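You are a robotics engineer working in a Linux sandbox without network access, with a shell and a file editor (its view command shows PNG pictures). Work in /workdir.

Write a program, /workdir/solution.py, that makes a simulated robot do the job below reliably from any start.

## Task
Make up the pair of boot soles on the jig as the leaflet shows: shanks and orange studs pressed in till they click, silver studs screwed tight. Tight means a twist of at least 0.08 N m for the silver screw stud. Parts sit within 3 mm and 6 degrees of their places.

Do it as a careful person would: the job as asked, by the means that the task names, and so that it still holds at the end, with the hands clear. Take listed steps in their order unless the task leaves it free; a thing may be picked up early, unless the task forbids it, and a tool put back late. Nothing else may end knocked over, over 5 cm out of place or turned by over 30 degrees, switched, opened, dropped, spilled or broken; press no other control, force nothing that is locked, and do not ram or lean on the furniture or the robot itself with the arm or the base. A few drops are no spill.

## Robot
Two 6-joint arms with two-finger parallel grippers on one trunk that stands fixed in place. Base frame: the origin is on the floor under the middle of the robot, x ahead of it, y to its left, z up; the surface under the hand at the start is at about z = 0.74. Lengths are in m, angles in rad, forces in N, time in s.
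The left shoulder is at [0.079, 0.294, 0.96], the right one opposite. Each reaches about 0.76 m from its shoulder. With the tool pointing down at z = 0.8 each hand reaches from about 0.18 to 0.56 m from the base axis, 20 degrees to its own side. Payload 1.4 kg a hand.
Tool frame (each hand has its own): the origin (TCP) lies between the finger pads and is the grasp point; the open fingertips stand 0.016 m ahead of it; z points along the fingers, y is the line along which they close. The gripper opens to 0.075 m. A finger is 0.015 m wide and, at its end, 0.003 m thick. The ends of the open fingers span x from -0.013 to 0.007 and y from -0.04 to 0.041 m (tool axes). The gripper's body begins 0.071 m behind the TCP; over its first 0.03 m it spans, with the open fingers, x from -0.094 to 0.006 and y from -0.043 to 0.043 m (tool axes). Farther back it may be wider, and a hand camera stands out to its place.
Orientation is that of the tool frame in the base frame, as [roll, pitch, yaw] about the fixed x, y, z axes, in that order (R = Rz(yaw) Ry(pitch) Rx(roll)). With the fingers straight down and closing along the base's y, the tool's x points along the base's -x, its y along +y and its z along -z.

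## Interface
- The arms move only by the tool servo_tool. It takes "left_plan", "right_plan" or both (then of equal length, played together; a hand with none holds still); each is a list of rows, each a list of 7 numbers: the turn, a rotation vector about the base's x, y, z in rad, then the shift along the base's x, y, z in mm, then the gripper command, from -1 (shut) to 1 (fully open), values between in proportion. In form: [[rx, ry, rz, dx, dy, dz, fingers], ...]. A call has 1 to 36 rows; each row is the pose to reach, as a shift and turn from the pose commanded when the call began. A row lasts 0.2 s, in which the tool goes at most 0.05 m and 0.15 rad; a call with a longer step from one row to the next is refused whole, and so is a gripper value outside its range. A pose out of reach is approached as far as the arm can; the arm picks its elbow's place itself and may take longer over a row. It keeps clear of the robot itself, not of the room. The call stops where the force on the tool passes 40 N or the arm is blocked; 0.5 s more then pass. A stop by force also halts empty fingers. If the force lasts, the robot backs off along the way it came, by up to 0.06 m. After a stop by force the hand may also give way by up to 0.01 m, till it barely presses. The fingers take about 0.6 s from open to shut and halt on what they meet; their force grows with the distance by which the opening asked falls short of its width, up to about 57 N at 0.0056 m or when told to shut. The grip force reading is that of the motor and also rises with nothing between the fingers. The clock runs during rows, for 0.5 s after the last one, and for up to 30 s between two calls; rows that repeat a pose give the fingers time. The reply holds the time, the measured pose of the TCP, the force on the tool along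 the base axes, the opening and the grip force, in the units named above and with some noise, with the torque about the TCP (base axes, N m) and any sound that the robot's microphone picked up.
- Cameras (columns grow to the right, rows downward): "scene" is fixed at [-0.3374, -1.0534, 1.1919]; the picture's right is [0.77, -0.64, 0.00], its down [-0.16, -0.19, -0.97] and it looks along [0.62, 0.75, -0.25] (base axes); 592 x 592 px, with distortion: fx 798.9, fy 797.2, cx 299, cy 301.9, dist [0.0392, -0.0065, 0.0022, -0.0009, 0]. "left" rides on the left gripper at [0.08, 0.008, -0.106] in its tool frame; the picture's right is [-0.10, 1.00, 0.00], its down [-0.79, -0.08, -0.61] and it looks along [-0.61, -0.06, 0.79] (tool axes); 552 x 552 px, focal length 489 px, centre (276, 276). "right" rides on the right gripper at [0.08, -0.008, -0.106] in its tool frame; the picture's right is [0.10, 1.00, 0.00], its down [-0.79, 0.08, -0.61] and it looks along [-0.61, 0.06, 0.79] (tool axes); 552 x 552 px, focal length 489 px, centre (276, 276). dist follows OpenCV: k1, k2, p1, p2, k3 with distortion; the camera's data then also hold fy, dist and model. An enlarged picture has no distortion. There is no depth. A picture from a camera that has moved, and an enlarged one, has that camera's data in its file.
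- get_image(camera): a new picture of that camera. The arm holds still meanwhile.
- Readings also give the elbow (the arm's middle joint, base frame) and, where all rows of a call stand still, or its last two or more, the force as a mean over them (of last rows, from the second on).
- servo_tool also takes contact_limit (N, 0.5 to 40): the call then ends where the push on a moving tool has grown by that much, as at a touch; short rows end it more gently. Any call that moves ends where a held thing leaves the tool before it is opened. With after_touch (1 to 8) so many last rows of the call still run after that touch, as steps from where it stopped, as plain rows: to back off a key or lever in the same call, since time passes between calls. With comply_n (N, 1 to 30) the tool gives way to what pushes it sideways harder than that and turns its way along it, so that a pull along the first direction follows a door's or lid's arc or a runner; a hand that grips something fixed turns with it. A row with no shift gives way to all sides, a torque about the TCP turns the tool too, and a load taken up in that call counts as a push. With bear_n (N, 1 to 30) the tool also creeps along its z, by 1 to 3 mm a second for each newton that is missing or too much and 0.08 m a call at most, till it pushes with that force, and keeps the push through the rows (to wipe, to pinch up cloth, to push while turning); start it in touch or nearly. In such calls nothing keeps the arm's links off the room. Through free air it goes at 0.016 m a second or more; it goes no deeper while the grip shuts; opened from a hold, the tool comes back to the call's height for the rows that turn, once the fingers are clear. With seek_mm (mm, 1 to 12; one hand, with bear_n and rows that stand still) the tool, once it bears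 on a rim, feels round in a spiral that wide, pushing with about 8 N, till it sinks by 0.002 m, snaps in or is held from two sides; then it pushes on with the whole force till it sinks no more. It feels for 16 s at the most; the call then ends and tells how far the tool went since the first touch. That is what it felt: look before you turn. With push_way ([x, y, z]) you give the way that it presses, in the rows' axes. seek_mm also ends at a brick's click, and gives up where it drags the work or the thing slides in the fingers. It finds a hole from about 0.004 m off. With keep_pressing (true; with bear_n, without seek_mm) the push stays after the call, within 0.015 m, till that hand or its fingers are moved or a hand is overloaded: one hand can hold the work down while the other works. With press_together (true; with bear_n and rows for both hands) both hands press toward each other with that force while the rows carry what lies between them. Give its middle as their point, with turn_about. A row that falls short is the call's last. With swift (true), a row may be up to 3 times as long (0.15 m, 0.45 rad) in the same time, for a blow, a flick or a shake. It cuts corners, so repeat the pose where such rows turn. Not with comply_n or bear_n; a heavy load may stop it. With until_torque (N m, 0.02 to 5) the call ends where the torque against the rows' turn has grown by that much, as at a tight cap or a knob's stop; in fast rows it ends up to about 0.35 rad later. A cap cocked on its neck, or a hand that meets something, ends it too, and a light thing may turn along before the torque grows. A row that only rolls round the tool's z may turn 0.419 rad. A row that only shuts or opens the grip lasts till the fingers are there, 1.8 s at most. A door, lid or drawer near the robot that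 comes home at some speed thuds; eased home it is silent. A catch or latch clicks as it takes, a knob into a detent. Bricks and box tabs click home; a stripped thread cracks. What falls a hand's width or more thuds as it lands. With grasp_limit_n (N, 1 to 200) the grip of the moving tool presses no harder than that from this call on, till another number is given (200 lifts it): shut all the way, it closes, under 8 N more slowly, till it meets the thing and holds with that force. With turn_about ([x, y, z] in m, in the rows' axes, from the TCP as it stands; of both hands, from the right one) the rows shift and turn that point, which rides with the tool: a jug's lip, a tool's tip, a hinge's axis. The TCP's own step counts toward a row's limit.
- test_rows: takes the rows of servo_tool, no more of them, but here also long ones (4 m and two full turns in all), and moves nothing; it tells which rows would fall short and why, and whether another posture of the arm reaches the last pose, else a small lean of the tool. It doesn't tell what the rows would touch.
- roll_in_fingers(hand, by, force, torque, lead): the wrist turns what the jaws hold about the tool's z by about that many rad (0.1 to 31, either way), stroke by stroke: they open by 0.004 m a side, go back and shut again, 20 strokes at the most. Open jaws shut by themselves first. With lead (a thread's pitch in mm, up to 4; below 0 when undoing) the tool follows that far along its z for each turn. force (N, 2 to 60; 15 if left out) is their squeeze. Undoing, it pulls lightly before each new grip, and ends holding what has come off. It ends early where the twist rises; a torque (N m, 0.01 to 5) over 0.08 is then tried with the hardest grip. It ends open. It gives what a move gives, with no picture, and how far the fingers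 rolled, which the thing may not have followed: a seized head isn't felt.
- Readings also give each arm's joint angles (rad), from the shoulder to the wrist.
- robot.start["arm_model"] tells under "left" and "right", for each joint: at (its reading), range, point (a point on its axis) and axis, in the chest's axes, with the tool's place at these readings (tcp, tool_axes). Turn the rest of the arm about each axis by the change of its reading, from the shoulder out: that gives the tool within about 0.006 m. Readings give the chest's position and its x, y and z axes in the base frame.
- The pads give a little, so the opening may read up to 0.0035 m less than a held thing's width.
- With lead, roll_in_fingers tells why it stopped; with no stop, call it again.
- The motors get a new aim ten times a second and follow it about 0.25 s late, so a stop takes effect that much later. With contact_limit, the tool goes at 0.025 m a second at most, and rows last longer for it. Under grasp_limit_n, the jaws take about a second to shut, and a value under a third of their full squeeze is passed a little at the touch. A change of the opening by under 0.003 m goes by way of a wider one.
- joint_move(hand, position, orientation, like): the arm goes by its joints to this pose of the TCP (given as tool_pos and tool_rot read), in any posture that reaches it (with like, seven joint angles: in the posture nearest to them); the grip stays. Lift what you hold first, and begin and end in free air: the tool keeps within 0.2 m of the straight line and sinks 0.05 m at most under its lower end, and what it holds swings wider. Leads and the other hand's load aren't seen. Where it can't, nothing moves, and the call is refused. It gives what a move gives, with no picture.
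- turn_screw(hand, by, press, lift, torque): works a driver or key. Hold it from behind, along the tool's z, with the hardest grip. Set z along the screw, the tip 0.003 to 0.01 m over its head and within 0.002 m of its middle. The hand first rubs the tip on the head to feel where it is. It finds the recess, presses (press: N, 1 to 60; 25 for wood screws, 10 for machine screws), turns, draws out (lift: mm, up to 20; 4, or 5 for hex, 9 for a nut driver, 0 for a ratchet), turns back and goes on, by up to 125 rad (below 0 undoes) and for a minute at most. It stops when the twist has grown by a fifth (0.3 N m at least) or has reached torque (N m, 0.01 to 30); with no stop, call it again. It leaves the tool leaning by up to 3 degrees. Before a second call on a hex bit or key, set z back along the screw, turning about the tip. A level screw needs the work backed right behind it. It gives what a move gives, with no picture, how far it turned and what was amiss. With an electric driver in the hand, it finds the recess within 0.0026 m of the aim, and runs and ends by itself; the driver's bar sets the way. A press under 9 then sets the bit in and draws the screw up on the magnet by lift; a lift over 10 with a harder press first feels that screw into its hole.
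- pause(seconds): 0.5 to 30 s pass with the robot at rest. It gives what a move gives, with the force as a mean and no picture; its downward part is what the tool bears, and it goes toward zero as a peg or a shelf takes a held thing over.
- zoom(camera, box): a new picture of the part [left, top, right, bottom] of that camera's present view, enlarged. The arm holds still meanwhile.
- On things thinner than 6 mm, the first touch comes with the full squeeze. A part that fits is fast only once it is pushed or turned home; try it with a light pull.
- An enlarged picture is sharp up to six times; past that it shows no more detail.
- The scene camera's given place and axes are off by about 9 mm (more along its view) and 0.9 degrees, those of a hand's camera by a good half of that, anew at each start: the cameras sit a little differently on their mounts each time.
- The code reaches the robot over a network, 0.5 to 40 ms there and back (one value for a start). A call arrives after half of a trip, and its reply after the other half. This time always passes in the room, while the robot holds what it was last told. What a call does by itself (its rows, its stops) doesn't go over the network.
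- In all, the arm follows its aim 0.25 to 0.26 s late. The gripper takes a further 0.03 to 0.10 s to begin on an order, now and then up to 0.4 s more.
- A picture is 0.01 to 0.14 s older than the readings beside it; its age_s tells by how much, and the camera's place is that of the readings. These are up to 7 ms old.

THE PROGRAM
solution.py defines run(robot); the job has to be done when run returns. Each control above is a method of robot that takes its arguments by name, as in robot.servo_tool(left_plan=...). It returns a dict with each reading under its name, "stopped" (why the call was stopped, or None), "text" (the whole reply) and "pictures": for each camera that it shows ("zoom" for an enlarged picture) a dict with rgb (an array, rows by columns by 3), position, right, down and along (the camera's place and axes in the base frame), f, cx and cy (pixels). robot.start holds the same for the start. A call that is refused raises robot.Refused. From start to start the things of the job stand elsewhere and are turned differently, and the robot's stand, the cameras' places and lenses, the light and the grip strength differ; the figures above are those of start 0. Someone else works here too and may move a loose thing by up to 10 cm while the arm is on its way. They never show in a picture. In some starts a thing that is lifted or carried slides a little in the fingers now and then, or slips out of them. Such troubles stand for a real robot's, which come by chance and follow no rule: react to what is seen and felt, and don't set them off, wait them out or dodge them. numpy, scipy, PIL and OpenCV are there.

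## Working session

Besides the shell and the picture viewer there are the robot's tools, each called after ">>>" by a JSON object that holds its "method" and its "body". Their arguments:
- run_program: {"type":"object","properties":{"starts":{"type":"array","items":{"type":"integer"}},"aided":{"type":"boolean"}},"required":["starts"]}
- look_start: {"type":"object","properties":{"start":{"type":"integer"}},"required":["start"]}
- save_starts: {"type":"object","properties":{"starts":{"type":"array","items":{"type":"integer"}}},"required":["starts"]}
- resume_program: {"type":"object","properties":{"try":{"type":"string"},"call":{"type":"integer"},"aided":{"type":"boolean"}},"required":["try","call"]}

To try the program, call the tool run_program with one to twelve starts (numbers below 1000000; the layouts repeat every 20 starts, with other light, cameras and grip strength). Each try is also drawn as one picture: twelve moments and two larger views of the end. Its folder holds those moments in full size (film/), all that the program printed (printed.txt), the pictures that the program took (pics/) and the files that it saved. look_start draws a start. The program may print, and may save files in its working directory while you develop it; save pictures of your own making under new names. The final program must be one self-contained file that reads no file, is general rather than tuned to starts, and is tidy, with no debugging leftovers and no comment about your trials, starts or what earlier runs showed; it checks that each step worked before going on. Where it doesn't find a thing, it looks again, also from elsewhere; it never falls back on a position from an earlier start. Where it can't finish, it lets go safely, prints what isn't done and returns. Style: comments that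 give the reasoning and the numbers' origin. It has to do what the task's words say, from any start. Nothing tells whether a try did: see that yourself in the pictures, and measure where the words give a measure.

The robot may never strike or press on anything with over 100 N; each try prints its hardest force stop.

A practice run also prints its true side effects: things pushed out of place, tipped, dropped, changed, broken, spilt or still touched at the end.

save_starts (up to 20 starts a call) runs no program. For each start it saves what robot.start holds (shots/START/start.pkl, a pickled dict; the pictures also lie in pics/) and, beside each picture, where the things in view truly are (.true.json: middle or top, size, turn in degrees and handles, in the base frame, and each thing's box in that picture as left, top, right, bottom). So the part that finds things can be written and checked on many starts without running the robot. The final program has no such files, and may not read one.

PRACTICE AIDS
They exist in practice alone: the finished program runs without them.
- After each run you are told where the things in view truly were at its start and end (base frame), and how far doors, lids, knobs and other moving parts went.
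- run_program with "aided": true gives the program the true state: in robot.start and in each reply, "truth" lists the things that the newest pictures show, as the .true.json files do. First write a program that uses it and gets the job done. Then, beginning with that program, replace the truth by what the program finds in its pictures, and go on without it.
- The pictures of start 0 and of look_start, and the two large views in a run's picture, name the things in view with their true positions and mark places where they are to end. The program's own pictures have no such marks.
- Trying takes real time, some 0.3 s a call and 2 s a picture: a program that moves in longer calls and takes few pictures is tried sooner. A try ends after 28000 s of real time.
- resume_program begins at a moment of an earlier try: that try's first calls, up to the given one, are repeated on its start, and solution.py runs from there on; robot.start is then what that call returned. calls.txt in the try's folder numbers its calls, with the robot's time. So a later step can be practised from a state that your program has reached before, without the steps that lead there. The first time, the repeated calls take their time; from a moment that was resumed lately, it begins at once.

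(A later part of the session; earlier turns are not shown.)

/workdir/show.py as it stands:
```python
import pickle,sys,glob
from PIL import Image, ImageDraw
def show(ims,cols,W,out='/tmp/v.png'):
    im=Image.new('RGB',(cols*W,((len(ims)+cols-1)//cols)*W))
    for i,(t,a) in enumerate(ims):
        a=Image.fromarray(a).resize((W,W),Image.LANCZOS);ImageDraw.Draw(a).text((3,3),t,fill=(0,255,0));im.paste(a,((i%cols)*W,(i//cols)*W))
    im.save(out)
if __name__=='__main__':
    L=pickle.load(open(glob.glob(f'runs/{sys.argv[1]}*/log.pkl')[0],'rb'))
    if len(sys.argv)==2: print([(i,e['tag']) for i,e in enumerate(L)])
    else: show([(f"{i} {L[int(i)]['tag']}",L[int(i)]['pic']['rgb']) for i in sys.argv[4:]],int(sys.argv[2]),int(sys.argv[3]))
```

```bash
cd /workdir; sed -n 1,330p src/f_work.py
```

```text
# ---------------------------------------------------------------- the work

def persist(step, tries=4):
    """Repeats a step that runs into trouble; each try begins by looking again."""
    for left in reversed(range(tries)):
        try:
            return step()
        except Trouble as trouble:
            if not left:
                raise
            print(f"Trying again: {trouble}.")


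class Worker:
    """One arm, which makes up the sole on its side, and what it has found out.

    `fitted`, shared by both, lists what is on the jig as (part, seat in the jig's frame)."""

    # Where to aim at each try to get pegs into holes, in mm along and across the camera's line of
    # sight, which tells depth worst. The chamfers catch within 1.6 mm.
    AIMS = [(0, 0), (-1.3, 0), (1.3, 0), (0, 1.2), (0, -1.2), (-2.6, 0), (2.6, 0)]

    def __init__(self, robot, side, fitted):
        self.arm, self.side, self.sign, self.fitted = Arm(robot, side), side, SIDES[side], fitted
        self.sole = SOLES[side]
        self.jig = self.tray = None
        self.loose = []                     # (part, pose) of what was last seen lying about
        self.part = self.held = None        # what is in the hand, and its pose in the tool's frame
        self.parked = False

    def park(self):
        if not self.parked:
            self.arm.go(hand_pose(np.array([0.3, self.sign * 0.36, TABLE_Z + 0.2]), 0, 0))
        self.parked = True

    # ---- finding things

    def search(self, what, spot, first):
        """Looks down at the bench from one place after another, until spot(view) finds the thing."""
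        places = [(x, self.sign * y) for x in (0.43, 0.33, 0.53) for y in (0.3, 0.4, 0.18, 0.06, -0.04)]
        self.arm.set_jaws(FULL_OPENING)
        for x, y in [first] + sorted(places, key=lambda p: norm(np.subtract(p, first))):
            self.arm.go(hand_pose(np.array([x, y, TABLE_Z + 0.16]), 0, 15 * DEG * (x > 0.5)))
            found = spot(self.arm.look())
            if found is not None:
                return found
        raise Trouble(f"the {self.side} hand did not find the {what}")

    def jig_marks(self, sides):
        """What shows of the jig on these sides: the printed outline, or the sole that covers it.
        Until both soles are on, the plate's edges count as well."""
        seated = [side for side in sides if any(part is SOLES[side] for part, _ in self.fitted)]
        bare = [print_marks(side) for side in sides if side not in seated]
        bare += [plate_sides()] if bare else []
        return lambda view, T: bare + [m.placed(sole_seat(side)) for side in seated
                                       for m in SOLES[side].marks(view, T @ sole_seat(side))]

    def survey(self):
        """Finds the sole and the jig, and from several views of them the errors of camera and arm."""
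        arm, s, sightings, mounts = self.arm, self.sign, [], []

        def keep(thing, z, fit):
            """Returns the thing's pose in the light of all sightings so far."""
            seen = inv(fit.view.camera) @ fit.T
            sightings.append((thing, z, arm.q, seen @ pose(MIDDLE)))
            mounts.extend(m for m in [arm.find_mount(fit.view)] if m is not None)
            if mounts:
                arm.mount = nudged(arm.mount, np.median([gap(arm.mount, m) for m in mounts], axis=0))
            arm.calibrate(sightings)
            return arm.T @ arm.mount @ seen

        def look_again(T, marks, point, heading, tilt):
            arm.go(hand_pose(at(T, np.array(point) * MM), yaw_of(T) + heading * DEG, tilt * DEG))
            view = arm.look()
            fits = (Fit(view, marks, T, slack(8, 8, 2, 2), MIDDLE, search) for search in (40, 80))
            return next((fit for fit in fits if good(fit, 100, 0.7)), None)

        # Someone may shift the sole between two looks, so each sighting of it stands alone.
        top = BOARD_Z + SOLE_THICK
        self.tray = keep("sole", top, self.search(self.sole.name, self.sole.sight, (0.42, s * 0.4)))
        fit = look_again(self.tray, self.sole.marks, (40, 0, 50), 0, 42)
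        self.loose = [(self.sole, keep("sole again", top, fit))] if fit else []
        self.jig = keep("jig", JIG_Z, self.search("jig", sight_jig, (0.41, s * 0.04)))
        for place in ((0, s * 50, 100), -s * 85, 15), ((100, s * 50, 75), -s * 25, 43):
            fit = look_again(self.jig, self.jig_marks(SIDES), *place)
            if fit is None:
                raise Trouble(f"the {self.side} hand lost sight of the jig")
            self.jig = keep("jig", JIG_Z, fit)
        if not mounts:
            raise Trouble(f"the {self.side} camera did not make out its fingers")

        # A held sole hides its pins and most of the print. So the jig is measured now, with the
        # empty hand, in the very posture in which the sole will be brought.
        seat = raised(self.jig @ sole_seat(self.side), HEEL_PIN)
        arm.go(arm.over(self.grip_at(seat @ self.sole.waist, self.tilt_for(self.sole, sole_seat(self.side))), 8 * MM))
        fit = Fit(arm.look(), self.jig_marks(SIDES), self.jig, slack(3, 2, 0.7, 1), MIDDLE, 20)
        if not good(fit, 60, 0.7):
            raise Trouble(f"the {self.side} hand did not see the jig from close by")
        self.jig = fit.T

    def locate(self, part):
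        """The nearest loose part of this kind; looks for it if none is known."""
        def known():
            return min((T for kind, T in self.loose if kind is part), key=lambda T: T[0, 3], default=None)

        def spot(view):
            kinds = [part] if part is self.sole else [BAR, SHANK, ORANGE, SILVER]
            self.loose = [(kind, T) for kind in kinds for T in kind.find(view) if not self.on_jig(T)]
            return known()
        # The small parts stand in line some 130 mm inward of where the sole lay.
        inward = 0 if part is self.sole else -self.sign * 130 * MM
        return known() if known() is not None else self.search(part.name, spot, at(self.tray, [-50 * MM, inward, 0])[:2])

    def on_jig(self, T):
        x, y, _ = at(inv(self.jig), T[:3, 3]) - MIDDLE
        return abs(x) < 0.14 and abs(y) < 0.11

    # ---- taking

    @staticmethod
    def grip_at(waist, tilt, skew=0.0, roll=0.0, opening=0.0):
        """The tool's pose with the lower fingertip 2 mm over the ground that a part rests on."""
        point = waist[:3, 3] + UP * (2 * MM + abs(np.sin(roll)) * opening / 2)
        corner = CORNER * [min(1, tilt / (45 * DEG)) ** 2, 1, 1]       # upright fingers take it in their middle
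        return hand_pose(point + UP * (CORNER - corner)[0] * np.sin(tilt), yaw_of(waist) + skew, tilt, roll, corner)

    def tilt_for(self, part, seat):
        """The least lean of the fingers with which the arm reaches this seat."""
        waist = raised(self.jig @ seat @ part.waist, part.pins[0][1])
        for tilt in np.arange(part.least_tilt, 50, 2) * DEG:
            if self.arm.reaches(self.grip_at(waist, tilt)):
                break
        return tilt

    @staticmethod
    def opening_for(part, skew, roll):
        """9 mm to spare on each side; less when the fingers lean sideways, as one then stands high."""
        return min(FULL_OPENING, (part.width + 25 * MM * abs(np.sin(skew))) / np.cos(skew) + (12 if roll else 18) * MM
                   + FULL_OPENING * (part.width > 0.04))

    def plan_grip(self, part, T, tilt):
        """The turn by which to take a part, and the tilt, skew and roll of the fingers: within reach,
        near the tilt asked, and with no other part in the camera's way."""
        arm, options = self.arm, []
        others = np.array([P[:3, 3] - T[:3, 3] for _, P in self.loose if P is not T]).reshape(-1, 3)
        for turn in np.arange(0, 2 * np.pi - 1e-6, part.period):
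            waist = T @ pose(R=rot(UP * turn)) @ part.waist
            off = wrap(yaw_of(waist) - arm.bearing(waist))
            in_line = np.clip(1 - abs(others @ waist[:3, 1]) / (16 * MM), 0, 1).sum()
            if abs(off) < 150 * DEG:
                options += [(abs(off) / DEG / 10 + 5 * in_line + more + skew + 3 * roll, turn, tilt + more * DEG,
                             -np.sign(off) * skew * DEG, -np.sign(off) * roll * DEG)
                            for more in range(0, max(1, 45 - int(tilt / DEG)), 2) for skew in part.skews for roll in part.rolls]
        for _, turn, *grip in sorted(options):
            waist = T @ pose(R=rot(UP * turn)) @ part.waist
            if arm.reaches(self.grip_at(waist, *grip)):
                return turn, grip
        raise Trouble(f"the {part.name} lies out of the {self.side} hand's reach")

    def take(self, part, tilt):
        arm = self.arm
        T = self.locate(part)
        turn, grip = self.plan_grip(part, T, tilt)
        self.loose = [(kind, P) for kind, P in self.loose if P is not T]
        opening = self.opening_for(part, *grip[1:])
        T = first = T @ pose(R=rot(UP * turn))

        def tool():
            return self.grip_at(T @ part.waist, *grip, opening)

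        def see():
            fit = Fit(arm.look(), part.marks, part.settled(T), slack(3, 0.5, 0.3, 2), part.middle, 30)
            if not good(fit, 30, 0.5) or norm(gap(first, fit.T)[:3]) > 12 * MM:
                self.loose = []
                raise Trouble(f"the {part.name} is no longer where it was seen")
            return fit.T
        arm.set_jaws(opening)
        arm.go(arm.over(tool(), 22 * MM))
        T = see()
        arm.creep(arm.over(tool(), 5 * MM))
        T = see()
        arm.creep(tool())
        arm.jaws(0)
        if abs(arm.opening - part.width) > 4 * MM:
            arm.jaws(opening)
            self.loose = []
            raise Trouble(f"the fingers closed to {arm.opening / MM:.0f} mm on the {part.name}")
        # The closing fingers centre the part and square it up.
        waist = inv(arm.T) @ flat(*(T @ part.waist)[:3, 3], heading_of(arm.T))
        waist[1, 3] = 0
        self.part, self.held = part, waist @ inv(part.waist)

    # ---- putting

    def carried(self):
        return self.arm.T @ self.held

    def see_held(self, view):
        """Measures how the part sits in the fingers."""
        arm, part, guess = self.arm, self.part, self.carried()
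        if arm.opening < part.width - 4 * MM:
            raise Trouble(f"the {part.name} slipped out of the fingers")
        # Between the pads it can slide and pitch, but hardly anything else.
        room = np.array([1.2 * MM, 0.6 * MM, 1.5 * MM, 2 * DEG, 3 * DEG, 1.5 * DEG])
        for search in (24, 48, 12, 12, 12):
            fit = Fit(view, part.carried, guess, room * (1 + (search != 24)), part.waist[:3, 3], search)
            guess = fit.T
            if good(fit, 20, part.sure) and (abs(fit.x[:6]) < room).all():
                break
        if not good(fit, 20, 0.45):
            raise Trouble(f"the {part.name} does not show in the fingers as it should")
        # A small part's size tells its distance poorly: that is kept from the grip, and later felt.
        sight = fit.T[:3, 3] - view.camera[:3, 3]
        farther = norm(self.carried()[:3, 3] - view.camera[:3, 3]) / norm(sight) - 1
        self.held = inv(arm.T) @ pose(sight * farther * part.pegged) @ fit.T
        part.hide(view, fit.T)

    def see_jig(self, view, jig, room):
        for kind, seat in self.fitted:
            if kind not in SOLES.values():
                kind.hide(view, jig @ seat)
        sides = [self.side] if self.part.pegged else SIDES
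        fit = Fit(view, self.jig_marks(sides), jig, room, MIDDLE, 20 if room[0] > 1.5 * MM else 8)
        if not good(fit, 30, 0.5):
            raise Trouble(f"the {self.side} hand does not see where the {self.part.name} goes")
        return fit.T

    def see_work(self, jig, near=True):
        """Measures the part in the hand and the jig in one picture; returns the jig."""
        view = self.arm.look()
        self.see_held(view)
        if self.part is self.sole:      # too little shows to tell more than the play in the first joint
            return self.see_jig(view, self.jig, np.array([0.5 * MM, 1.5 * MM, 0.4 * MM, *[0.2 * DEG] * 3]))
        return self.see_jig(view, jig, slack(1.5, 0.3, 0.2, 0.5) if near else slack(3, 2, 1, 1))

    def misses(self, seat):
        """How far each of the held part's pegs or holes is from its place."""
        points = np.array([point for point, _ in self.part.pins])
        return at(self.carried(), points) - at(seat, points)

    def enter(self, seat):
        """Brings the held part down until its pegs are in their holes, or its holes on their pins.
        Returns the jig as last seen.

        A peg that has missed sticks where it stands, so each new try begins with a lift."""
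        arm, part, jig = self.arm, self.part, self.jig
        first, *lower = sorted({height for _, height in part.pins}, reverse=True)

        def tool(height, aside=np.zeros(3)):
            return pose(aside) @ raised(jig @ seat, height) @ inv(self.held)

        def is_in(mouth):
            return self.misses(jig @ seat)[:, 2].max() < mouth - part.entered

        # Pegs are first set down 6 mm beside their holes, where the touch tells their height exactly.
        beside = rot(UP * arm.bearing(jig @ seat)) @ [-3.5, self.sign * 3.5, 0] * MM * part.pegged
        arm.go(arm.over(tool(first, beside), 12 * MM))
        jig = self.see_work(jig, near=False)
        asked = tool(first, beside)
        arm.land(asked, 3 * MM)
        arm.lead += 0.8 * gap(arm.T, arm.over(asked, 3 * MM))
        if part.pegged:
            arm.press(self.carried()[:3, 3], 2)
        jig = self.see_work(jig, near=False)
        if part.pegged:
            sight = self.carried()[:3, 3] - (arm.T @ arm.mount)[:3, 3]
            short = PEG_LENGTH - self.misses(jig @ seat)[:, 2].min()
            self.held = inv(arm.T) @ pose(sight * short / sight[2]) @ self.carried()

        aims = [rot(UP * heading_of(arm.T)) @ [*aim, 0] * MM for aim in self.AIMS]
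        for _ in range(10):
            asked = tool(first, aims[0])
            arm.land(asked, -2 * MM, 1.5) if part.pegged else arm.land(asked, -5 * MM)
            jig = self.see_work(jig)
            if is_in(first):
                for mouth in lower:
                    arm.creep(tool(mouth - 6 * MM))
                    jig = self.see_work(jig)
                if all(is_in(mouth) for mouth in lower):
                    return jig
                aims = aims[1:] + aims[:1]
                continue
            arm.lead += 0.6 * gap(arm.T, asked) * [1, 1, 0, 0, 0, 1]
            if norm(self.misses(jig @ seat)[:, :2] - aims[0][:2], axis=1).max() < 0.8 * MM:
                aims = aims[1:] + aims[:1]
        raise Trouble(f"the {part.name} did not find its place")

    def let_go(self):
        self.arm.jaws(self.part.width + 12 * MM)
        self.part = self.held = None

    def lay(self, seat):
        """A sole or the bar: onto the pins, and down until it rests."""
        arm, jig = self.arm, self.enter(seat)
        for _ in range(3):
            arm.creep(raised(jig @ seat, -3 * MM) @ inv(self.held))
            jig = self.see_work(jig)
            if self.misses(jig @ seat)[:, 2].max() < 1.5 * MM:
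                return self.let_go()
        raise Trouble(f"the {self.part.name} sticks on its pins")

    def press_in(self, seat):
        """A shank or an orange stud: pushes harder and harder until it clicks."""
        arm, jig = self.arm, self.enter(seat)
        heard = arm.heard
        for force in (5, 8, 12, 16):
            stopped = arm.press(self.carried()[:3, 3], force)
            heard += arm.heard
            if stopped or "snap" in heard:
                break
        if not stopped:
            arm.press(self.carried()[:3, 3], 0)
        if "snap" not in heard:
            raise Trouble(f"the {self.part.name} did not click")
        self.let_go()

    def screw_in(self, seat):
        """A silver stud: half turns with a light grip, then a measured twist."""
        arm, part = self.arm, self.part
        seat = self.enter(seat) @ seat
        axis, lead = seat[:3, 3], gap(arm.aim(raised(seat, 5.8 * MM) @ inv(self.held)), arm.rest)[:3]
        lead[:2] = arm.lead[:2]
        for stroke in range(16):
            start = raised(seat, max(0, 5.8 - 0.5 * stroke) * MM) @ inv(self.held)
            if stroke:
                lead = np.clip(lead + 0.6 * gap(arm.T, start)[:3], -4 * MM, 4 * MM)
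                arm.jaws(12 * MM)
            path = [pose(lead) @ arm.aim(about(axis, -UP * a) @ start) for a in np.linspace(0, np.pi, 25)]
            if arm.send(path[2::2], until_torque=0.15, swift=True) if 0 < stroke < 10 else arm.send(path[1:], until_torque=0.15):
                for _ in range(4):
```

```bash
cd /workdir; sed -n '331,$p' src/f_work.py; cat dev/harness.py dev/full.py dev/cfg.py build.sh
```

```text
                    arm.send([about(axis, -UP * 0.02) @ arm.sent] * 3)
                    if arm.twist() > 0.25:
                        arm.send([arm.read])
                        return self.let_go()
            arm.set_jaws(26 * MM)
            arm.send([arm.sent] + path[::-2] + path[:1], swift=True)
        raise Trouble(f"the {part.name} did not get tight")

    def fit(self, put, part, seat):
        """Takes a part and puts it in its seat."""
        def once():
            if self.part and self.arm.opening < part.width - 4 * MM:
                self.part, self.loose = None, []
            if self.part is None:
                self.take(part, self.tilt_for(part, seat))
            put(seat)
        persist(once)
        self.fitted.append((part, seat))

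    # ---- the leaflet's steps

    def seat_on_sole(self, xy, yaw):
        """A seat in the jig's frame; yaw(bearing) gives the heading of the fingers there."""
        seat = sole_seat(self.side) @ pose(on_sole(self.side, xy))
        return seat @ pose(R=rot(UP * yaw(self.arm.bearing(self.jig @ seat) - yaw_of(self.jig))))

    def steps(self, kind):
        if kind == "sole":
            return [(self.lay, self.sole, sole_seat(self.side))]
        if kind == "bar":
            return [(self.lay, BAR, flat(0, 0, SOLE_THICK, -self.sign * np.pi / 2))]
        if kind == "shank":
            return [(self.press_in, SHANK, self.seat_on_sole(np.mean(SHANK_HOLES, 0), lambda b: 0))]
        if kind == "orange":
            return [(self.press_in, ORANGE, self.seat_on_sole(xy, lambda b: b)) for xy in ORANGE_HOLES]
        return [(self.screw_in, SILVER, self.seat_on_sole(xy, lambda b: b + np.pi / 2)) for xy in SILVER_HOLES]

# ======================= development harness =======================
import pickle as _pk, os as _os, time as _tm, sys as _sys, traceback as _tb
np.set_printoptions(precision=1,suppress=True,linewidth=220,formatter={'float':lambda x:'%.1f'%x})
_F=open('dev.txt','w',buffering=1)
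def LOG(*a): print(*a,file=_F)
def mmdeg(g): return np.r_[g[:3]*1e3,g[3:6]/DEG,g[6:]]
class Rob:
    def __init__(s,r,n=0): s.r=r;s.n=n;s.pics=0;s.start=r.start;s.Refused=r.Refused;s.truth=r.start.get('truth')
    def __getattr__(s,k):
        f=getattr(s.r,k)
        def g(**kw):
            s.n+=1;t0=_tm.time();out=f(**kw)
            if 'truth' in out: s.truth=out['truth']
            if 'pictures' in out and out['pictures']: s.pics+=1
            fr=_sys._getframe(1);st=[]
            while fr and len(st)<4:
                if fr.f_code.co_name[0] not in '_<' and fr.f_code.co_name not in('play','see'): st.append(fr.f_code.co_name)
                fr=fr.f_back
            h='left' if 'left_plan' in kw or kw.get('hand')=='left' or kw.get('camera')=='left' else 'right'
            opt={a:b for a,b in kw.items() if not a.endswith('_plan')}
            if k in('get_image','zoom'): LOG(f'#{s.n} pic {s.pics} {h}',st[1:3],'%.1fs'%(_tm.time()-t0));return out
            known=('mean force','stops so far','_tool_','_ft_','_grip','_joint a','_elbow','chest','truth','text','pictures','time_s','stopped','joints allow')
            extra={a:b for a,b in out.items() if not any(x in a for x in known)}
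            rows=kw.get(h+'_plan')
            LOG(f'#{s.n} t={out.get("time_s")} {k if k!="servo_tool" else ""} {h}',"<".join(st[1:]),opt or '',(len(rows),np.array(rows[-1][3:6])) if rows else '','->',np.array(out[h+'_tool_pos'])*1e3,'F',out[h+'_ft_force'],'M',out[h+'_ft_torque'],'w',out[h+'_grip_width'],out[h+'_gripper_force'],out['stopped'] or '',extra or '','%.1fs'%(_tm.time()-t0))
            odd=[l for l in out['text'].split('\n') if not any(l.startswith(p) for p in('left_','right_','time_s','chest','left joints','right joints','truth'))]
            if odd: LOG('   TEXT',odd)
            return out
        return g
ROB=None
_fit0=Fit.__init__;_ov={}
def _fit(self,view,marks,guess,*a,**k):
    _fit0(self,view,marks,guess,*a,**k)
    who=_sys._getframe(1).f_code.co_name
    if who=='find_mount': LOG('   mount',round(self.share,2),mmdeg(self.x));return
    LOG('   fit',who,'share %.2f n %d'%(self.share,self.count),'x',mmdeg(self.x),'doubt',mmdeg(self.doubt[:6]),'T',self.T[:3,3]*1e3,rotvec(self.T[:3,:3])/DEG)
    if _ov.get('n')!=ROB.pics: _ov.update(n=ROB.pics,A=cv2.resize(view.rgb,None,fx=2,fy=2,interpolation=cv2.INTER_CUBIC))
    A=_ov['A']
    for m,P,uv,n,_ in self.laid():
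        off,ok=m.trace(view,uv,n,2)
        for u,o,kk in zip(uv,off,ok): cv2.circle(A,(int(u[0]*2),int(u[1]*2)),0,(0,255,0) if kk and abs(o)<1.2 else (255,0,255),2)
    cv2.imwrite('o%03d.jpg'%ROB.pics,A[...,::-1],[1,85])
Fit.__init__=_fit
_look0=Arm.look
def _look(self,*a,**k):
    v=_look0(self,*a,**k)
    _pk.dump(dict(pic=v.picture,camera=v.camera,T=self.T,q=self.q,opening=self.opening,side=self.side,truth=ROB.truth),open('v%03d.pkl'%ROB.pics,'wb'))
    return v
Arm.look=_look
_PARTS={p.name:p for p in [BAR,SHANK,ORANGE,SILVER,*SOLES.values()]}
def checkpoint(name,W):
    class P(_pk.Pickler):
        def persistent_id(s,o): return 'rob' if o is ROB else o.name if isinstance(o,Part) else None
    st={k:({a:b for a,b in vars(w).items() if a not in('arm',)},{a:b for a,b in vars(w.arm).items() if a not in('joints','reply')},vars(w.arm.joints)) for k,w in W.items()}
    P(open(f'ck_{ROB.n}.pkl','wb')).dump(st);LOG('CHECKPOINT',name,ROB.n)
def restore(run,n):
    import glob
    class U(_pk.Unpickler):
        def persistent_load(s,i): return ROB if i=='rob' else _PARTS[i]
    out={}
    for k,(w,a,j) in U(open(glob.glob(f'/workdir/runs/{run}*/ck_{n}.pkl')[0],'rb')).load().items():
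        W=Worker.__new__(Worker);W.__dict__.update(w)
        W.arm=Arm.__new__(Arm);W.arm.__dict__.update(a);W.arm.joints=Joints.__new__(Joints);W.arm.joints.__dict__.update(j);out[k]=W
    return out
_miss0=Worker.misses
def _miss(self,seat):
    m=_miss0(self,seat);R=rot(UP*self.arm.bearing(seat));LOG('   MISS',self.part.name,(m@R*1e3).round(1).tolist(),'lean',rotvec(self.carried()[:3,:3]@seat[:3,:3].T)/DEG,'held',self.held[:3,3]*1e3,'tilt %.1f'%(180-lean_of(self.arm.T)/DEG));return m
Worker.misses=_miss
_creep0=Arm.creep
_land0=Arm.land
def _land(self,T,h,*a,**k):
    _land0(self,T,h,*a,**k);R=rot(UP*self.bearing(self.T));e=gap(self.over(T,max(h,0)),self.T)
    LOG('   LAND h %.0f'%(h*1e3),'lead',self.lead[:3]@R*1e3,self.lead[3:]/DEG,'off',e[:3]@R*1e3,e[3:]/DEG)
Arm.land=_land
def print(*a,_p=print,**k):
    _p(*a,**k)
    if not k: _p('PRINT',*a,file=_F)
def _creep(self,*stops,**k):
    w=gap(self.T,stops[-1]);R=rot(UP*self.bearing(self.T));_creep0(self,*stops,**k);e=gap(stops[-1],self.T)
    LOG('   CREEP',_sys._getframe(1).f_code.co_name,'way',w[:3]@R*1e3,w[3:]/DEG,'off',e[:3]@R*1e3,e[3:]/DEG)
Arm.creep=_creep
_send0=Arm.send;_MV=open('moves.pkl','wb')
def _send(self,poses,**k):
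    q0=self.q;c0=self.joints.solve(self.sent,self.q,False)
    out=_send0(self,poses,**k)
    prev=[T for T in poses if not np.allclose(T,poses[-1])]
    c=self.joints.solve(self.sent,self.q,False)
    _pk.dump(dict(n=ROB.n,side=self.side,q0=q0,c0=c0,q=self.q,c=c,cprev=self.joints.solve(prev[-1],self.q,False) if prev else c0,who=[_sys._getframe(i).f_code.co_name for i in(1,2)],rows=len(poses),opening=self.opening,out=out),_MV);_MV.flush()
    return out
Arm.send=_send
def zoomat(side,box): return ROB.zoom(camera=side,box=[int(b) for b in box])
ORDER=[('sole','right'),('sole','left'),('bar','right'),('shank','right'),('shank','left'),('orange','left'),('orange','right'),('silver','right'),('silver','left')]
def run(robot):
    global ROB
    ROB=Rob(robot,RESUME[1] if RESUME else 0)
    if RESUME: W=restore(*RESUME)
    else:
        fitted=[];W={s:Worker(ROB,s,fitted) for s in SIDES}
    def use(s):
        W['left' if s=='right' else 'right'].park();W[s].parked=False;return W[s]
    if not RESUME:
        for s in('left','right'):
            w=use(s);persist(w.survey);LOG('errors',w.arm.errors/DEG,'mount',w.arm.mount[:3,3]*1e3,'jig',w.jig[:3,3]*1e3,rotvec(w.jig[:3,:3])/DEG)
        checkpoint('survey',W)
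    fitted=W['left'].fitted;k=0
    for kind,s in ORDER:
        for do,part,seat in W[s].steps(kind):
            k+=1
            if k<=len(fitted): continue
            if k>LAST: return
            LOG('=====',k,s,part.name,_tm.strftime('%H:%M:%S'))
            use(s).fit(do,part,seat);checkpoint(part.name,W)
    for w in W.values(): w.park()
RESUME=None;LAST=17
#!/bin/bash
# usage: build.sh [suffix files]
cd /workdir; cat src/[a-y]_*.py "$@" > solution.py; python3 -m py_compile solution.py; wc -l solution.py
```

```bash
cd /workdir; ls runs | tail -8; cat sl.sh dev/stat.py dev/lib.py dev/ck.py; python3 dev/stat.py 023 | cut -c1-260
```

```text
020_start2
020_start3
020_start4
020_start5
021_start4
022_start4
023_start1
023_start2
#!/bin/bash
# show the dev log of the newest (or given) run
R=$(ls -d /workdir/runs/${1}* | tail -1); date; echo $R; sed "s/'\(left\|right\)_mean force': \[[^]]*\],\? \?//g; s/{}//; s/<<module>//; s/array//g" $R/dev.txt | cut -c1-${2:-260}
import re,sys,glob
for run in sys.argv[1:]:
  for d in sorted(glob.glob(f'/workdir/runs/{run}*')):
    print(d);cur=None;out=[];t=0
    for l in open(d+'/dev.txt'):
        m=re.match(r'#\d+ t=([\d.]+)',l)
        if m: t=float(m[1])
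        if l.startswith('====='): cur=dict(name=l[6:].strip(),miss=[],t0=t,notes=[],tilt='',held='',strokes=0);out.append(cur)
        if cur is None:
            if l.startswith('PRINT'): print('  ',l.strip())
            continue
        cur['t1']=t
        if l.startswith('   MISS'):
            m=re.search(r'(\[\[.*\]\]).*held (\[.*\]) tilt ([\d.]+)',l);p=eval(m[1]);s='('+' '.join('%.1f,%.1f,%.1f'%tuple(x) for x in p[:1] if len(p)==1 or 'shank' in l) + ' | '.join('%.1f,%.1f,%.1f'%tuple(x) for x in p if len(p)>1 and 'shank' not in l)+')'
            if not cur['miss'] or cur['miss'][-1]!=s: cur['miss'].append(s)
            cur['tilt']=m[3];cur['held']=m[2]
        if l.startswith('PRINT'): cur['notes'].append(l[6:].strip()[:150])
        if 'until_torque' in l: cur['strokes']+=1
        if 'heard' in l and l.startswith('#') and 'snap' not in l: cur['notes'].append(l[l.index('heard'):].strip()[:40])
    for c in out: print(' ',c['name'],'%ds'%(c['t1']-c['t0']),'tilt',c['tilt'],'held',c['held'],'strokes %d'%c['strokes'] if c['strokes'] else '',' '.join(c['miss'][:14]),len(c['miss']),*c['notes'])
import glob,pickle,sys,json
sys.path.append('/workdir')
for _f in sorted(glob.glob('/workdir/src/[a-y]_*.py')): exec(compile(open(_f).read(),_f,'exec'))
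from show import show
np.set_printoptions(precision=3,suppress=True,linewidth=200)
def log(n): return pickle.load(open(glob.glob(f'/workdir/runs/{n}*/log.pkl')[0],'rb'))
def shot(s): return pickle.load(open(f'/workdir/shots/{s}/start.pkl','rb'))
def camT(p):
    u,_,vt=np.linalg.svd(np.array([p['right'],p['down'],p['along']]).T);return pose(p['position'],u@vt)
def rd(r,h): return pose(r[h+'_tool_pos'],Rotation.from_euler('xyz',r[h+'_tool_rot']).as_matrix())
def overlay(fit,A=None):
    v=fit.view
    if A is None: A=v.rgb.copy();A[v.hidden>0]=A[v.hidden>0]*0.7+np.array([0,40,0])
    for m,P,uv,n,_ in fit.laid():
        off,ok=m.trace(v,uv,n,2)
        for u,o,k in zip(uv,off,ok): cv2.circle(A,(int(u[0]),int(u[1])),0,(0,255,0) if k and abs(o)<1.2 else (255,0,255),2)
    return A
def lv(run,n):
    d=pickle.load(open(glob.glob(f'/workdir/runs/{run}*/v%03d.pkl'%n)[0],'rb'));v=View(d['pic'],d['camera']);hide_gripper(v,d['T'],d['opening']);v.d=d;return v
def mmdeg(g): return np.r_[g[:3]*1e3,g[3:6]/DEG,g[6:]]
def tile(ims,cols,W=None,out='/tmp/v.png'):
    ims=[cv2.resize(a,(W,W),interpolation=cv2.INTER_CUBIC) if W else a for a in ims];ims+=[ims[0]*0]*(-len(ims)%cols)
    cv2.imwrite(out,np.vstack([np.hstack(ims[i:i+cols]) for i in range(0,len(ims),cols)])[...,::-1])
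def closeup(fit,half=50,k=5,P=None):
    v=fit.view;c=v.project(fit.T,np.zeros((1,3)) if P is None else P)[0];x,y=int(c[0])-half,int(c[1])-half
    A=cv2.warpAffine(v.rgb,np.array([[k,0,-x*k+(k-1)/2],[0,k,-y*k+(k-1)/2]],float),(2*half*k,)*2,flags=cv2.INTER_CUBIC)
    for m,P,uv,n,_ in fit.laid():
        off,ok=m.trace(v,uv,n,2)
        for u,o,kk in zip(uv,off,ok): cv2.circle(A,(int((u[0]-x)*k),int((u[1]-y)*k)),1,(0,255,0) if kk and abs(o)<1.2 else (255,0,255),-1)
    return A
import pickle as _pk
_PARTS={p.name:p for p in [BAR,SHANK,ORANGE,SILVER,*SOLES.values()]}
def restore(run,n=None):
    class U(_pk.Unpickler):
        def persistent_load(s,i): return None if i=='rob' else _PARTS[i]
    out={};fs=sorted(glob.glob(f'/workdir/runs/{run}*/ck_{n or "*"}.pkl'),key=lambda f:int(f.split('ck_')[1][:-4]))
    for k,(w,a,j) in U(open(fs[0],'rb')).load().items():
        W=Worker.__new__(Worker);W.__dict__.update(w)
        W.arm=Arm.__new__(Arm);W.arm.__dict__.update(a);W.arm.joints=Joints.__new__(Joints);W.arm.joints.__dict__.update(j);out[k]=W
    return out
/workdir/runs/023_start1
  1 right right sole 03:33:01 40s tilt 28.3 held [31.3 1.4 -4.1]  (0.3,0.3,22.9 | -0.0,-0.3,23.1) (-0.3,0.4,22.6 | -0.5,0.0,23.2) (-0.5,0.4,21.7 | -0.7,0.0,22.9) (-0.2,0.2,20.1 | -0.1,0.5,20.3) (0.5,-0.4,10.9 | 0.6,-0.1,10.5) (-0.6,0.3,18.1 | -0.4,0.6,17.9) (-
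  2 left left sole 03:34:02 29s tilt 28.2 held [32.0 -1.7 -3.9]  (-0.5,-0.7,19.2 | -0.6,-0.4,18.7) (-0.0,-0.6,5.2 | -0.2,-0.3,4.9) (0.4,-0.4,0.6 | 0.4,-0.4,0.6) 3
  3 right clamp bar 03:34:47 101s tilt 36.2 held [3.5 0.2 24.3]  (1.8,1.6,12.6 | 1.6,1.7,13.2) (1.8,1.1,13.2 | 1.4,1.4,13.9) (0.9,-1.0,13.3 | 0.6,-0.9,14.4) (-1.2,0.7,13.2 | -1.3,0.8,14.5) (0.5,1.1,13.3 | 0.6,1.0,14.7) (-0.4,0.2,13.3 | -0.0,-0.1,14.6) (-0.6,-1
  4 right shank 03:37:28 33s tilt 25.0 held [4.9 0.0 19.3]  (-4.9,-2.0,6.8) (0.5,0.0,0.5) 2
  5 left shank 03:38:23 40s tilt 25.2 held [5.5 -0.3 19.1]  (-4.6,2.7,5.7) (2.2,1.1,7.1) (0.2,-0.0,1.4) 3
  6 left orange stud 03:39:24 37s tilt 39.5 held [13.7 -0.4 15.2]  (-5.6,4.7,5.9) (1.0,1.5,7.3) (1.4,-0.6,8.1) (2.2,-0.3,8.1) (-5.5,-0.2,-0.2) 5
  7 left orange stud 03:40:30 29s tilt 36.4 held [8.2 -0.2 18.7]  (-4.5,3.8,7.2) (4.1,-0.0,6.9) (-1.4,-0.3,1.9) 3
  8 left orange stud 03:41:18 28s tilt 30.4 held [6.2 0.2 19.2]  (-4.5,5.0,7.0) (2.9,0.3,7.2) (-1.1,-0.0,1.6) 3
  9 left orange stud 03:42:23 24s tilt 23.8 held [5.6 0.1 19.4]  (-5.6,3.1,6.9) (-0.6,0.2,0.8) 2
  10 right orange stud 03:43:14 202s tilt 51.4 held [9.2 -0.5 16.0]  (-5.0,-4.4,6.9) (2.2,-0.5,6.6) (1.4,0.2,6.7) (-0.0,0.8,6.7) (-0.4,0.1,6.7) (-0.9,0.1,7.1) (1.3,-0.4,7.1) (-1.0,0.6,6.9) (1.4,1.3,6.6) (-4.3,-3.7,6.8) (2.3,1.8,6.5) (0.5,0.3,6.5) (-1.2,0.5,6.7
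/workdir/runs/023_start2
  1 right right sole 03:33:09 51s tilt 28.8 held [29.6 1.1 -4.6]  (0.0,0.4,22.8 | 0.1,0.4,22.8) (-0.4,0.5,22.6 | -0.5,0.4,22.8) (0.2,0.3,22.7 | 0.3,0.4,22.7) (1.0,-0.2,23.5 | 1.2,0.1,22.9) (0.9,-0.1,23.2 | 1.2,0.3,22.8) (0.1,-0.5,22.5 | 0.2,-0.3,21.9) (0.3,-0.
  2 left left sole 03:34:28 29s tilt 30.2 held [33.2 -1.8 -4.7]  (-0.3,-0.8,17.3 | -0.4,-0.6,16.3) (-0.2,-0.6,8.2 | -0.3,-0.5,7.4) (0.2,-0.5,0.5 | 0.3,-0.6,0.5) 3
  3 right clamp bar 03:35:16 74s tilt 39.8 held [2.7 0.1 23.6]  (2.8,-0.9,13.8 | 3.1,-1.1,14.5) (0.5,0.4,13.3 | 0.5,0.4,14.2) (0.0,-0.4,13.9 | 0.2,-0.5,14.8) (-0.7,-1.3,13.8 | -0.5,-1.4,14.7) (1.0,1.5,12.3 | 1.0,1.5,13.2) (-0.4,0.6,13.6 | -0.4,0.6,14.5) (1.4,-
  4 right shank 03:37:10 36s tilt 25.8 held [6.5 -0.3 22.5]  (-6.0,-3.8,6.4) (1.2,-2.5,7.2) (0.4,0.4,0.6) 3
  5 left shank 03:38:09 37s tilt 26.1 held [5.0 -0.1 18.1]  (-6.6,5.0,5.6) (0.1,-0.1,1.4) 2
  6 left orange stud 03:39:10 30s tilt 41.8 held [10.6 -0.8 17.7]  (-4.2,4.1,6.8) (3.8,0.4,7.0) (-1.9,-1.1,-1.0) 3
  7 left orange stud 03:40:00 32s tilt 38.7 held [9.4 -0.0 18.1]  (-5.7,4.0,7.2) (2.3,0.6,7.0) (2.5,-0.4,6.8) (-1.6,-0.4,1.5) 4
  8 left orange stud 03:40:53 29s tilt 30.2 held [8.7 0.1 20.1]  (-4.7,4.8,6.7) (2.4,1.4,7.1) (-1.5,-0.2,1.8) 3
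  9 left orange stud 03:41:57 24s tilt 24.5 held [5.2 0.2 19.1]  (-6.6,3.7,6.4) (-1.2,-0.1,1.6) 2
  10 right orange stud 03:42:51 35s tilt 44.0 held [8.0 0.2 17.9]  (-2.8,-3.9,7.5) (4.1,0.2,7.0) (-1.7,0.4,1.5) 3
  11 right orange stud 03:44:12 27s tilt 40.2 held [8.2 -0.6 19.3]  (-5.3,-3.5,7.3) (-1.5,-0.6,0.1) 2
  12 right orange stud 03:45:04 30s tilt 36.2 held [8.3 0.3 20.4]  (-5.5,-4.5,7.8) (5.0,0.9,6.7) (-0.9,0.1,1.3) 3
  13 right orange stud 03:45:57 26s tilt 27.2 held [6.4 -0.3 19.1]  (-3.1,-4.1,7.3) (-0.8,0.0,1.6) 2
  14 right silver stud 03:46:36 143s tilt 12.5 held [2.2 -0.2 19.7] strokes 13 (-4.2,-3.3,7.9) (-0.0,-0.2,6.1) 2
  15 right silver stud 03:53:24 142s tilt 12.6 held [2.2 -0.1 20.1] strokes 13 (-3.9,-2.1,7.7) (0.2,-0.3,6.3) 2
  16 left silver stud 04:00:28 145s tilt 9.8 held [1.3 0.0 20.3] strokes 13 (-6.4,5.1,7.5) (-0.0,0.0,5.9) 2
  17 left silver stud 04:07:01 21s tilt 10.7 held [8.4 -0.2 22.7]  (-4.0,4.5,7.2) (-0.2,-2.8,2.5) 2
```

```bash
cd /workdir; ./sl.sh 023_start2 230 | awk '/===== 14/,/===== 15/' | grep -v "fit " | head -90
```

```text
===== 14 right silver stud 03:46:36
#300 t=532.7  right go<take<once  (18, ([-160.0, -232.5, 11.0])) -> [444.4 -298.7 793.9] F [-1.1, -0.5, 0.0] M [0.0, 0.01, -0.02] w 0.0329 0.0   3.3s
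#301 pic 112 right ['take', 'once'] 1.1s
#302 t=535.3  right creep<take<once  (9, ([7.2, 6.0, -17.8])) -> [452.2 -292.5 777.0] F [-0.8, -0.5, -0.2] M [0.01, 0.0, 0.01] w 0.0329 0.1   1.8s
   CREEP take way [7.2 6.0 -17.8] [0.0 0.1 0.2] off [0.6 0.1 1.0] [0.1 0.2 -0.1]
#303 pic 113 right ['take', 'once'] 0.9s
#304 t=536.8  right creep<take<once  (4, ([0.5, 0.9, -5.7])) -> [454.7 -289.7 771.3] F [-0.7, -0.2, 1.2] M [-0.01, 0.04, 0.02] w 0.0329 0.0   1.0s
   CREEP take way [0.5 0.9 -5.7] [-0.1 -0.2 0.4] off [2.1 1.8 0.1] [0.1 -0.1 0.1]
#305 t=538.1  right jaws<take<once  (3, ([0.0, 0.0, 0.0])) -> [454.6 -290.4 771.2] F [-2.5, -0.8, 0.0] M [0.0, 0.01, 0.0] w 0.0141 51.0   1.4s
#306 t=545.4  right go<enter<screw_in  (33, ([8.9, 261.1, 29.7])) -> [463.5 -31.9 801.3] F [-1.3, -0.7, 0.0] M [-0.02, 0.02, 0.01] w 0.0141 50.9   7.8s
#307 pic 114 right ['see_work', 'enter'] 1.1s
#308 t=547.8  right land<enter<screw_in  (8, ([1.0, 4.9, -10.8])) -> [464.8 -25.9 790.8] F [-0.8, 0.0, 0.8] M [-0.01, 0.02, 0.02] w 0.0141 51.0   2.7s
   LAND h 3 lead [1.5 1.6 -2.1] [0.2 0.2 0.0] off [0.9 0.7 0.2] [0.1 0.2 0.2]
#309 t=549.0  right press<enter<screw_in  (3, ([-3.1, -2.1, -6.9])) -> [464.4 -26.5 788.3] F [0.8, -0.7, 1.7] M [-0.04, 0.04, 0.02] w 0.0141 50.7   2.2s
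#310 pic 115 right ['see_work', 'enter'] 1.6s
   MISS silver stud [[-4.2, -3.3, 7.9]] lean [0.4 0.4 -0.1] held [3.0 -0.2 18.7] tilt 12.7
#311 t=551.9  right land<enter<screw_in  (11, ([2.6, 5.5, -2.7])) -> [466.4 -21.8 787.4] F [1.6, 0.7, 2.8] M [0.01, 0.14, 0.04] w 0.0141 51.1   6.7s
   LAND h -2 lead [0.8 1.0 -2.2] [0.1 0.1 -0.2] off [0.1 0.2 -1.0] [0.0 0.5 -0.3]
#312 pic 116 right ['see_work', 'enter'] 1.1s
   MISS silver stud [[-0.0, -0.2, 6.1]] lean [0.8 1.1 -0.7] held [2.2 -0.2 19.7] tilt 12.5
#313 t=558.3  right screw_in<once<persist {'until_torque': 0.15} (24, ([2.4, 5.8, 5.6])) -> [466.4 -16.2 787.1] F [-7.7, -5.6, 1.3] M [0.04, -0.12, 0.02] w 0.0141 50.9   14.5s
#314 t=561.8  right screw_in<once<persist {'swift': True} (15, ([-0.8, -4.4, -0.4])) -> [467.9 -19.4 786.0] F [-1.8, 0.0, 0.3] M [0.01, -0.01, 0.01] w 0.0259 0.1   4.1s
#315 t=563.1  right jaws<screw_in<once  (3, ([0.0, 0.0, 0.0])) -> [465.9 -20.8 786.0] F [-1.5, -1.7, -0.2] M [0.08, -0.03, 0.0] w 0.0141 14.4   2.7s
#316 t=566.7  right screw_in<once<persist {'until_torque': 0.15, 'swift': True} (12, ([-0.4, 3.3, 0.2])) -> [466.5 -16.9 785.5] F [-6.3, -4.5, -0.8] M [0.05, -0.05, 0.06] w 0.0141 15.1   12.0s
#317 t=570.4  right screw_in<once<persist {'swift': True} (15, ([-0.8, -4.4, -0.4])) -> [466.3 -21.2 786.4] F [-0.7, -0.8, -0.1] M [0.0, -0.04, -0.03] w 0.0264 0.1   4.5s
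#318 t=571.8  right jaws<screw_in<once  (3, ([0.0, 0.0, 0.0])) -> [465.4 -20.9 785.9] F [-4.3, -2.7, -0.2] M [0.09, -0.07, 0.03] w 0.0143 14.8   3.7s
#319 t=574.9  right screw_in<once<persist {'until_torque': 0.15, 'swift': True} (12, ([0.6, 4.3, -0.3])) -> [466.7 -17.1 785.3] F [-7.2, -5.5, 0.3] M [-0.05, -0.08, 0.05] w 0.0143 14.4   11.2s
#320 t=578.8  right screw_in<once<persist {'swift': True} (15, ([-0.8, -4.4, -0.4])) -> [466.2 -20.5 785.0] F [7.6, 3.1, -0.4] M [-0.07, 0.05, 0.02] w 0.0263 0.1   4.2s
#321 t=580.1  right jaws<screw_in<once  (3, ([0.0, 0.0, 0.0])) -> [465.6 -21.0 783.9] F [-7.7, -5.6, 0.1] M [0.05, 0.0, 0.04] w 0.0145 15.3   3.8s
#322 t=584.5  right screw_in<once<persist {'until_torque': 0.15, 'swift': True} (12, ([0.6, 3.9, 0.2])) -> [466.1 -17.0 783.7] F [-8.0, -5.8, -1.2] M [0.01, -0.04, 0.06] w 0.0145 14.6   14.3s
#323 t=588.2  right screw_in<once<persist {'swift': True} (15, ([-0.8, -4.4, -0.4])) -> [466.0 -22.1 785.9] F [-0.3, -0.7, 0.1] M [-0.02, -0.04, -0.03] w 0.0266 0.1   4.2s
#324 t=589.6  right jaws<screw_in<once  (3, ([0.0, 0.0, 0.0])) -> [466.5 -21.7 786.0] F [1.7, 0.7, 1.6] M [0.01, 0.05, -0.01] w 0.0145 14.1   2.7s
#325 t=594.2  right screw_in<once<persist {'until_torque': 0.15, 'swift': True} (12, ([0.8, 4.9, -0.6])) -> [466.1 -16.0 785.2] F [-3.6, -2.5, -0.8] M [-0.04, 0.01, 0.07] w 0.0145 14.0   15.9s
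#326 t=597.9  right screw_in<once<persist {'swift': True} (15, ([-0.8, -4.4, -0.4])) -> [466.6 -21.3 783.7] F [0.4, -0.3, -0.1] M [-0.03, -0.02, -0.02] w 0.0266 0.1   5.6s
#327 t=599.2  right jaws<screw_in<once  (3, ([0.0, 0.0, 0.0])) -> [465.8 -21.2 783.9] F [-1.7, 0.1, 0.4] M [0.03, 0.01, 0.0] w 0.0146 14.0   3.5s
#328 t=603.2  right screw_in<once<persist {'until_torque': 0.15, 'swift': True} (12, ([0.4, 4.4, 0.4])) -> [466.0 -16.5 783.5] F [-3.5, -1.7, -0.3] M [-0.05, 0.0, 0.06] w 0.0146 14.3   15.5s
#329 t=606.9  right screw_in<once<persist {'swift': True} (15, ([-0.8, -4.4, -0.4])) -> [466.7 -21.6 785.3] F [0.3, 0.2, 0.5] M [-0.03, -0.03, -0.03] w 0.0263 0.0   4.9s
#330 t=608.3  right jaws<screw_in<once  (3, ([0.0, 0.0, 0.0])) -> [466.3 -21.7 785.3] F [2.4, 0.4, 1.7] M [0.02, 0.01, -0.03] w 0.0142 14.6   3.9s
#331 t=612.2  right screw_in<once<persist {'until_torque': 0.15, 'swift': True} (12, ([0.3, 4.6, -0.9])) -> [465.1 -15.0 784.4] F [-7.6, -4.9, 1.4] M [0.06, -0.05, 0.06] w 0.0142 14.5   16.8s
#332 t=615.9  right screw_in<once<persist {'swift': True} (15, ([-0.8, -4.4, -0.4])) -> [466.5 -22.4 783.3] F [4.3, 2.6, -1.1] M [-0.03, -0.07, -0.06] w 0.0266 0.1   6.6s
#333 t=617.3  right jaws<screw_in<once  (3, ([0.0, 0.0, 0.0])) -> [465.8 -20.9 782.9] F [3.6, 2.1, 1.3] M [-0.08, 0.07, -0.02] w 0.0144 14.5   4.1s
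#334 t=621.6  right screw_in<once<persist {'until_torque': 0.15, 'swift': True} (12, ([0.5, 5.1, 0.0])) -> [465.2 -15.7 782.2] F [-7.7, -5.1, 0.2] M [0.03, 0.01, 0.1] w 0.0144 15.0   16.6s
#335 t=625.4  right screw_in<once<persist {'swift': True} (15, ([-0.8, -4.4, -0.4])) -> [466.0 -20.1 782.8] F [6.1, 1.9, -0.5] M [-0.06, 0.03, 0.05] w 0.026 0.1   5.5s
#336 t=626.8  right jaws<screw_in<once  (3, ([0.0, 0.0, 0.0])) -> [465.5 -19.9 782.4] F [1.5, 0.6, 1.4] M [0.01, 0.01, 0.01] w 0.0142 14.7   3.6s
#337 t=629.9  right screw_in<once<persist {'until_torque': 0.15, 'swift': True} (12, ([0.8, 3.7, 0.0])) -> [465.7 -15.9 781.8] F [-6.0, -3.0, 0.8] M [-0.05, 0.05, 0.09] w 0.0142 15.0   14.0s
#338 t=633.7  right screw_in<once<persist {'swift': True} (15, ([-0.8, -4.4, -0.4])) -> [464.9 -21.5 781.8] F [-1.6, -0.9, -0.3] M [-0.02, -0.02, 0.01] w 0.0262 0.1   7.4s
#339 t=635.0  right jaws<screw_in<once  (3, ([0.0, 0.0, 0.0])) -> [465.3 -21.6 781.8] F [-4.0, -3.0, 0.6] M [0.0, -0.01, -0.03] w 0.0142 14.5   3.2s
#340 t=638.6  right screw_in<once<persist {'until_torque': 0.15, 'swift': True} (12, ([1.4, 4.6, 0.3])) -> [466.2 -17.3 781.6] F [-0.3, -0.2, 0.9] M [-0.07, -0.07, 0.06] w 0.0142 14.5   18.6s
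#341 t=642.3  right screw_in<once<persist {'swift': True} (15, ([-0.8, -4.4, -0.4])) -> [464.5 -20.5 781.7] F [-7.0, -6.1, 0.7] M [0.09, -0.01, -0.06] w 0.0263 0.1   9.5s
#342 t=643.6  right jaws<screw_in<once  (3, ([0.0, 0.0, 0.0])) -> [464.7 -20.0 781.0] F [-2.0, -1.6, 0.0] M [0.09, -0.05, 0.02] w 0.0143 14.8   3.9s
#343 t=649.6  right screw_in<once<persist {'until_torque': 0.15} (24, ([1.6, 4.0, 0.1])) -> [466.5 -17.0 780.6] F [-2.2, -2.0, 0.1] M [-0.04, -0.04, 0.05] w 0.0143 14.3   34.5s
#344 t=653.3  right screw_in<once<persist {'swift': True} (15, ([-0.8, -4.4, -0.4])) -> [465.1 -22.1 780.8] F [-5.9, -3.5, 0.0] M [-0.01, -0.02, -0.02] w 0.0264 0.1   9.8s
#345 t=654.6  right jaws<screw_in<once  (3, ([0.0, 0.0, 0.0])) -> [466.4 -21.3 781.2] F [2.0, 2.2, 0.6] M [-0.01, 0.01, -0.02] w 0.0143 13.8   4.5s
#346 t=661.0  right screw_in<once<persist {'until_torque': 0.15} (24, ([1.3, 4.9, 0.3])) -> [466.6 -15.1 781.4] F [3.9, 1.8, 0.7] M [0.01, 0.05, 0.17] w 0.0143 14.5   35.5s
#347 t=664.7  right screw_in<once<persist {'swift': True} (15, ([-0.8, -4.4, -0.4])) -> [466.7 -20.9 780.1] F [3.6, 1.3, 0.0] M [-0.02, 0.03, -0.04] w 0.0263 0.4   13.6s
#348 t=666.1  right jaws<screw_in<once  (3, ([0.0, 0.0, 0.0])) -> [466.1 -21.1 780.6] F [2.0, 1.1, 0.4] M [0.01, 0.01, 0.07] w 0.0144 15.1   4.9s
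#349 t=667.5  right screw_in<once<persist {'until_torque': 0.15} (24, ([0.3, 4.2, 0.7])) -> [466.1 -21.6 780.7] F [-0.4, 0.6, 0.8] M [-0.01, -0.06, 0.01] w 0.0151 26.2 stopped in row 3 (right hand): the torque grew by the amount a
   TEXT ['stopped in row 3 (right hand): the torque grew by the amount asked; the commanded pose is now the measured one']
#350 t=668.6  right screw_in<once<persist  (3, ([0.0, 0.0, 0.0])) -> [466.1 -21.6 780.8] F [0.2, -0.1, -0.6] M [-0.05, -0.03, 0.16] w 0.0151 26.6   5.2s
#351 t=669.8  right screw_in<once<persist  (3, ([0.0, 0.0, 0.0])) -> [466.1 -21.3 780.8] F [1.8, 0.7, 1.0] M [0.04, 0.0, 0.29] w 0.0151 25.9   6.7s
#352 t=670.5  right screw_in<once<persist  (1, ([-0.1, 0.2, 0.1])) -> [466.2 -21.8 780.9] F [-3.0, -1.6, -0.3] M [0.03, -0.08, 0.09] w 0.0151 25.8   4.1s
#353 t=671.9  right jaws<let_go<screw_in  (3, ([0.0, 0.0, 0.0])) -> [466.0 -21.2 780.8] F [0.6, 0.3, 0.1] M [-0.04, 0.02, 0.01] w 0.0273 0.1   3.7s
CHECKPOINT silver stud 353
===== 15 right silver stud 03:53:24
```

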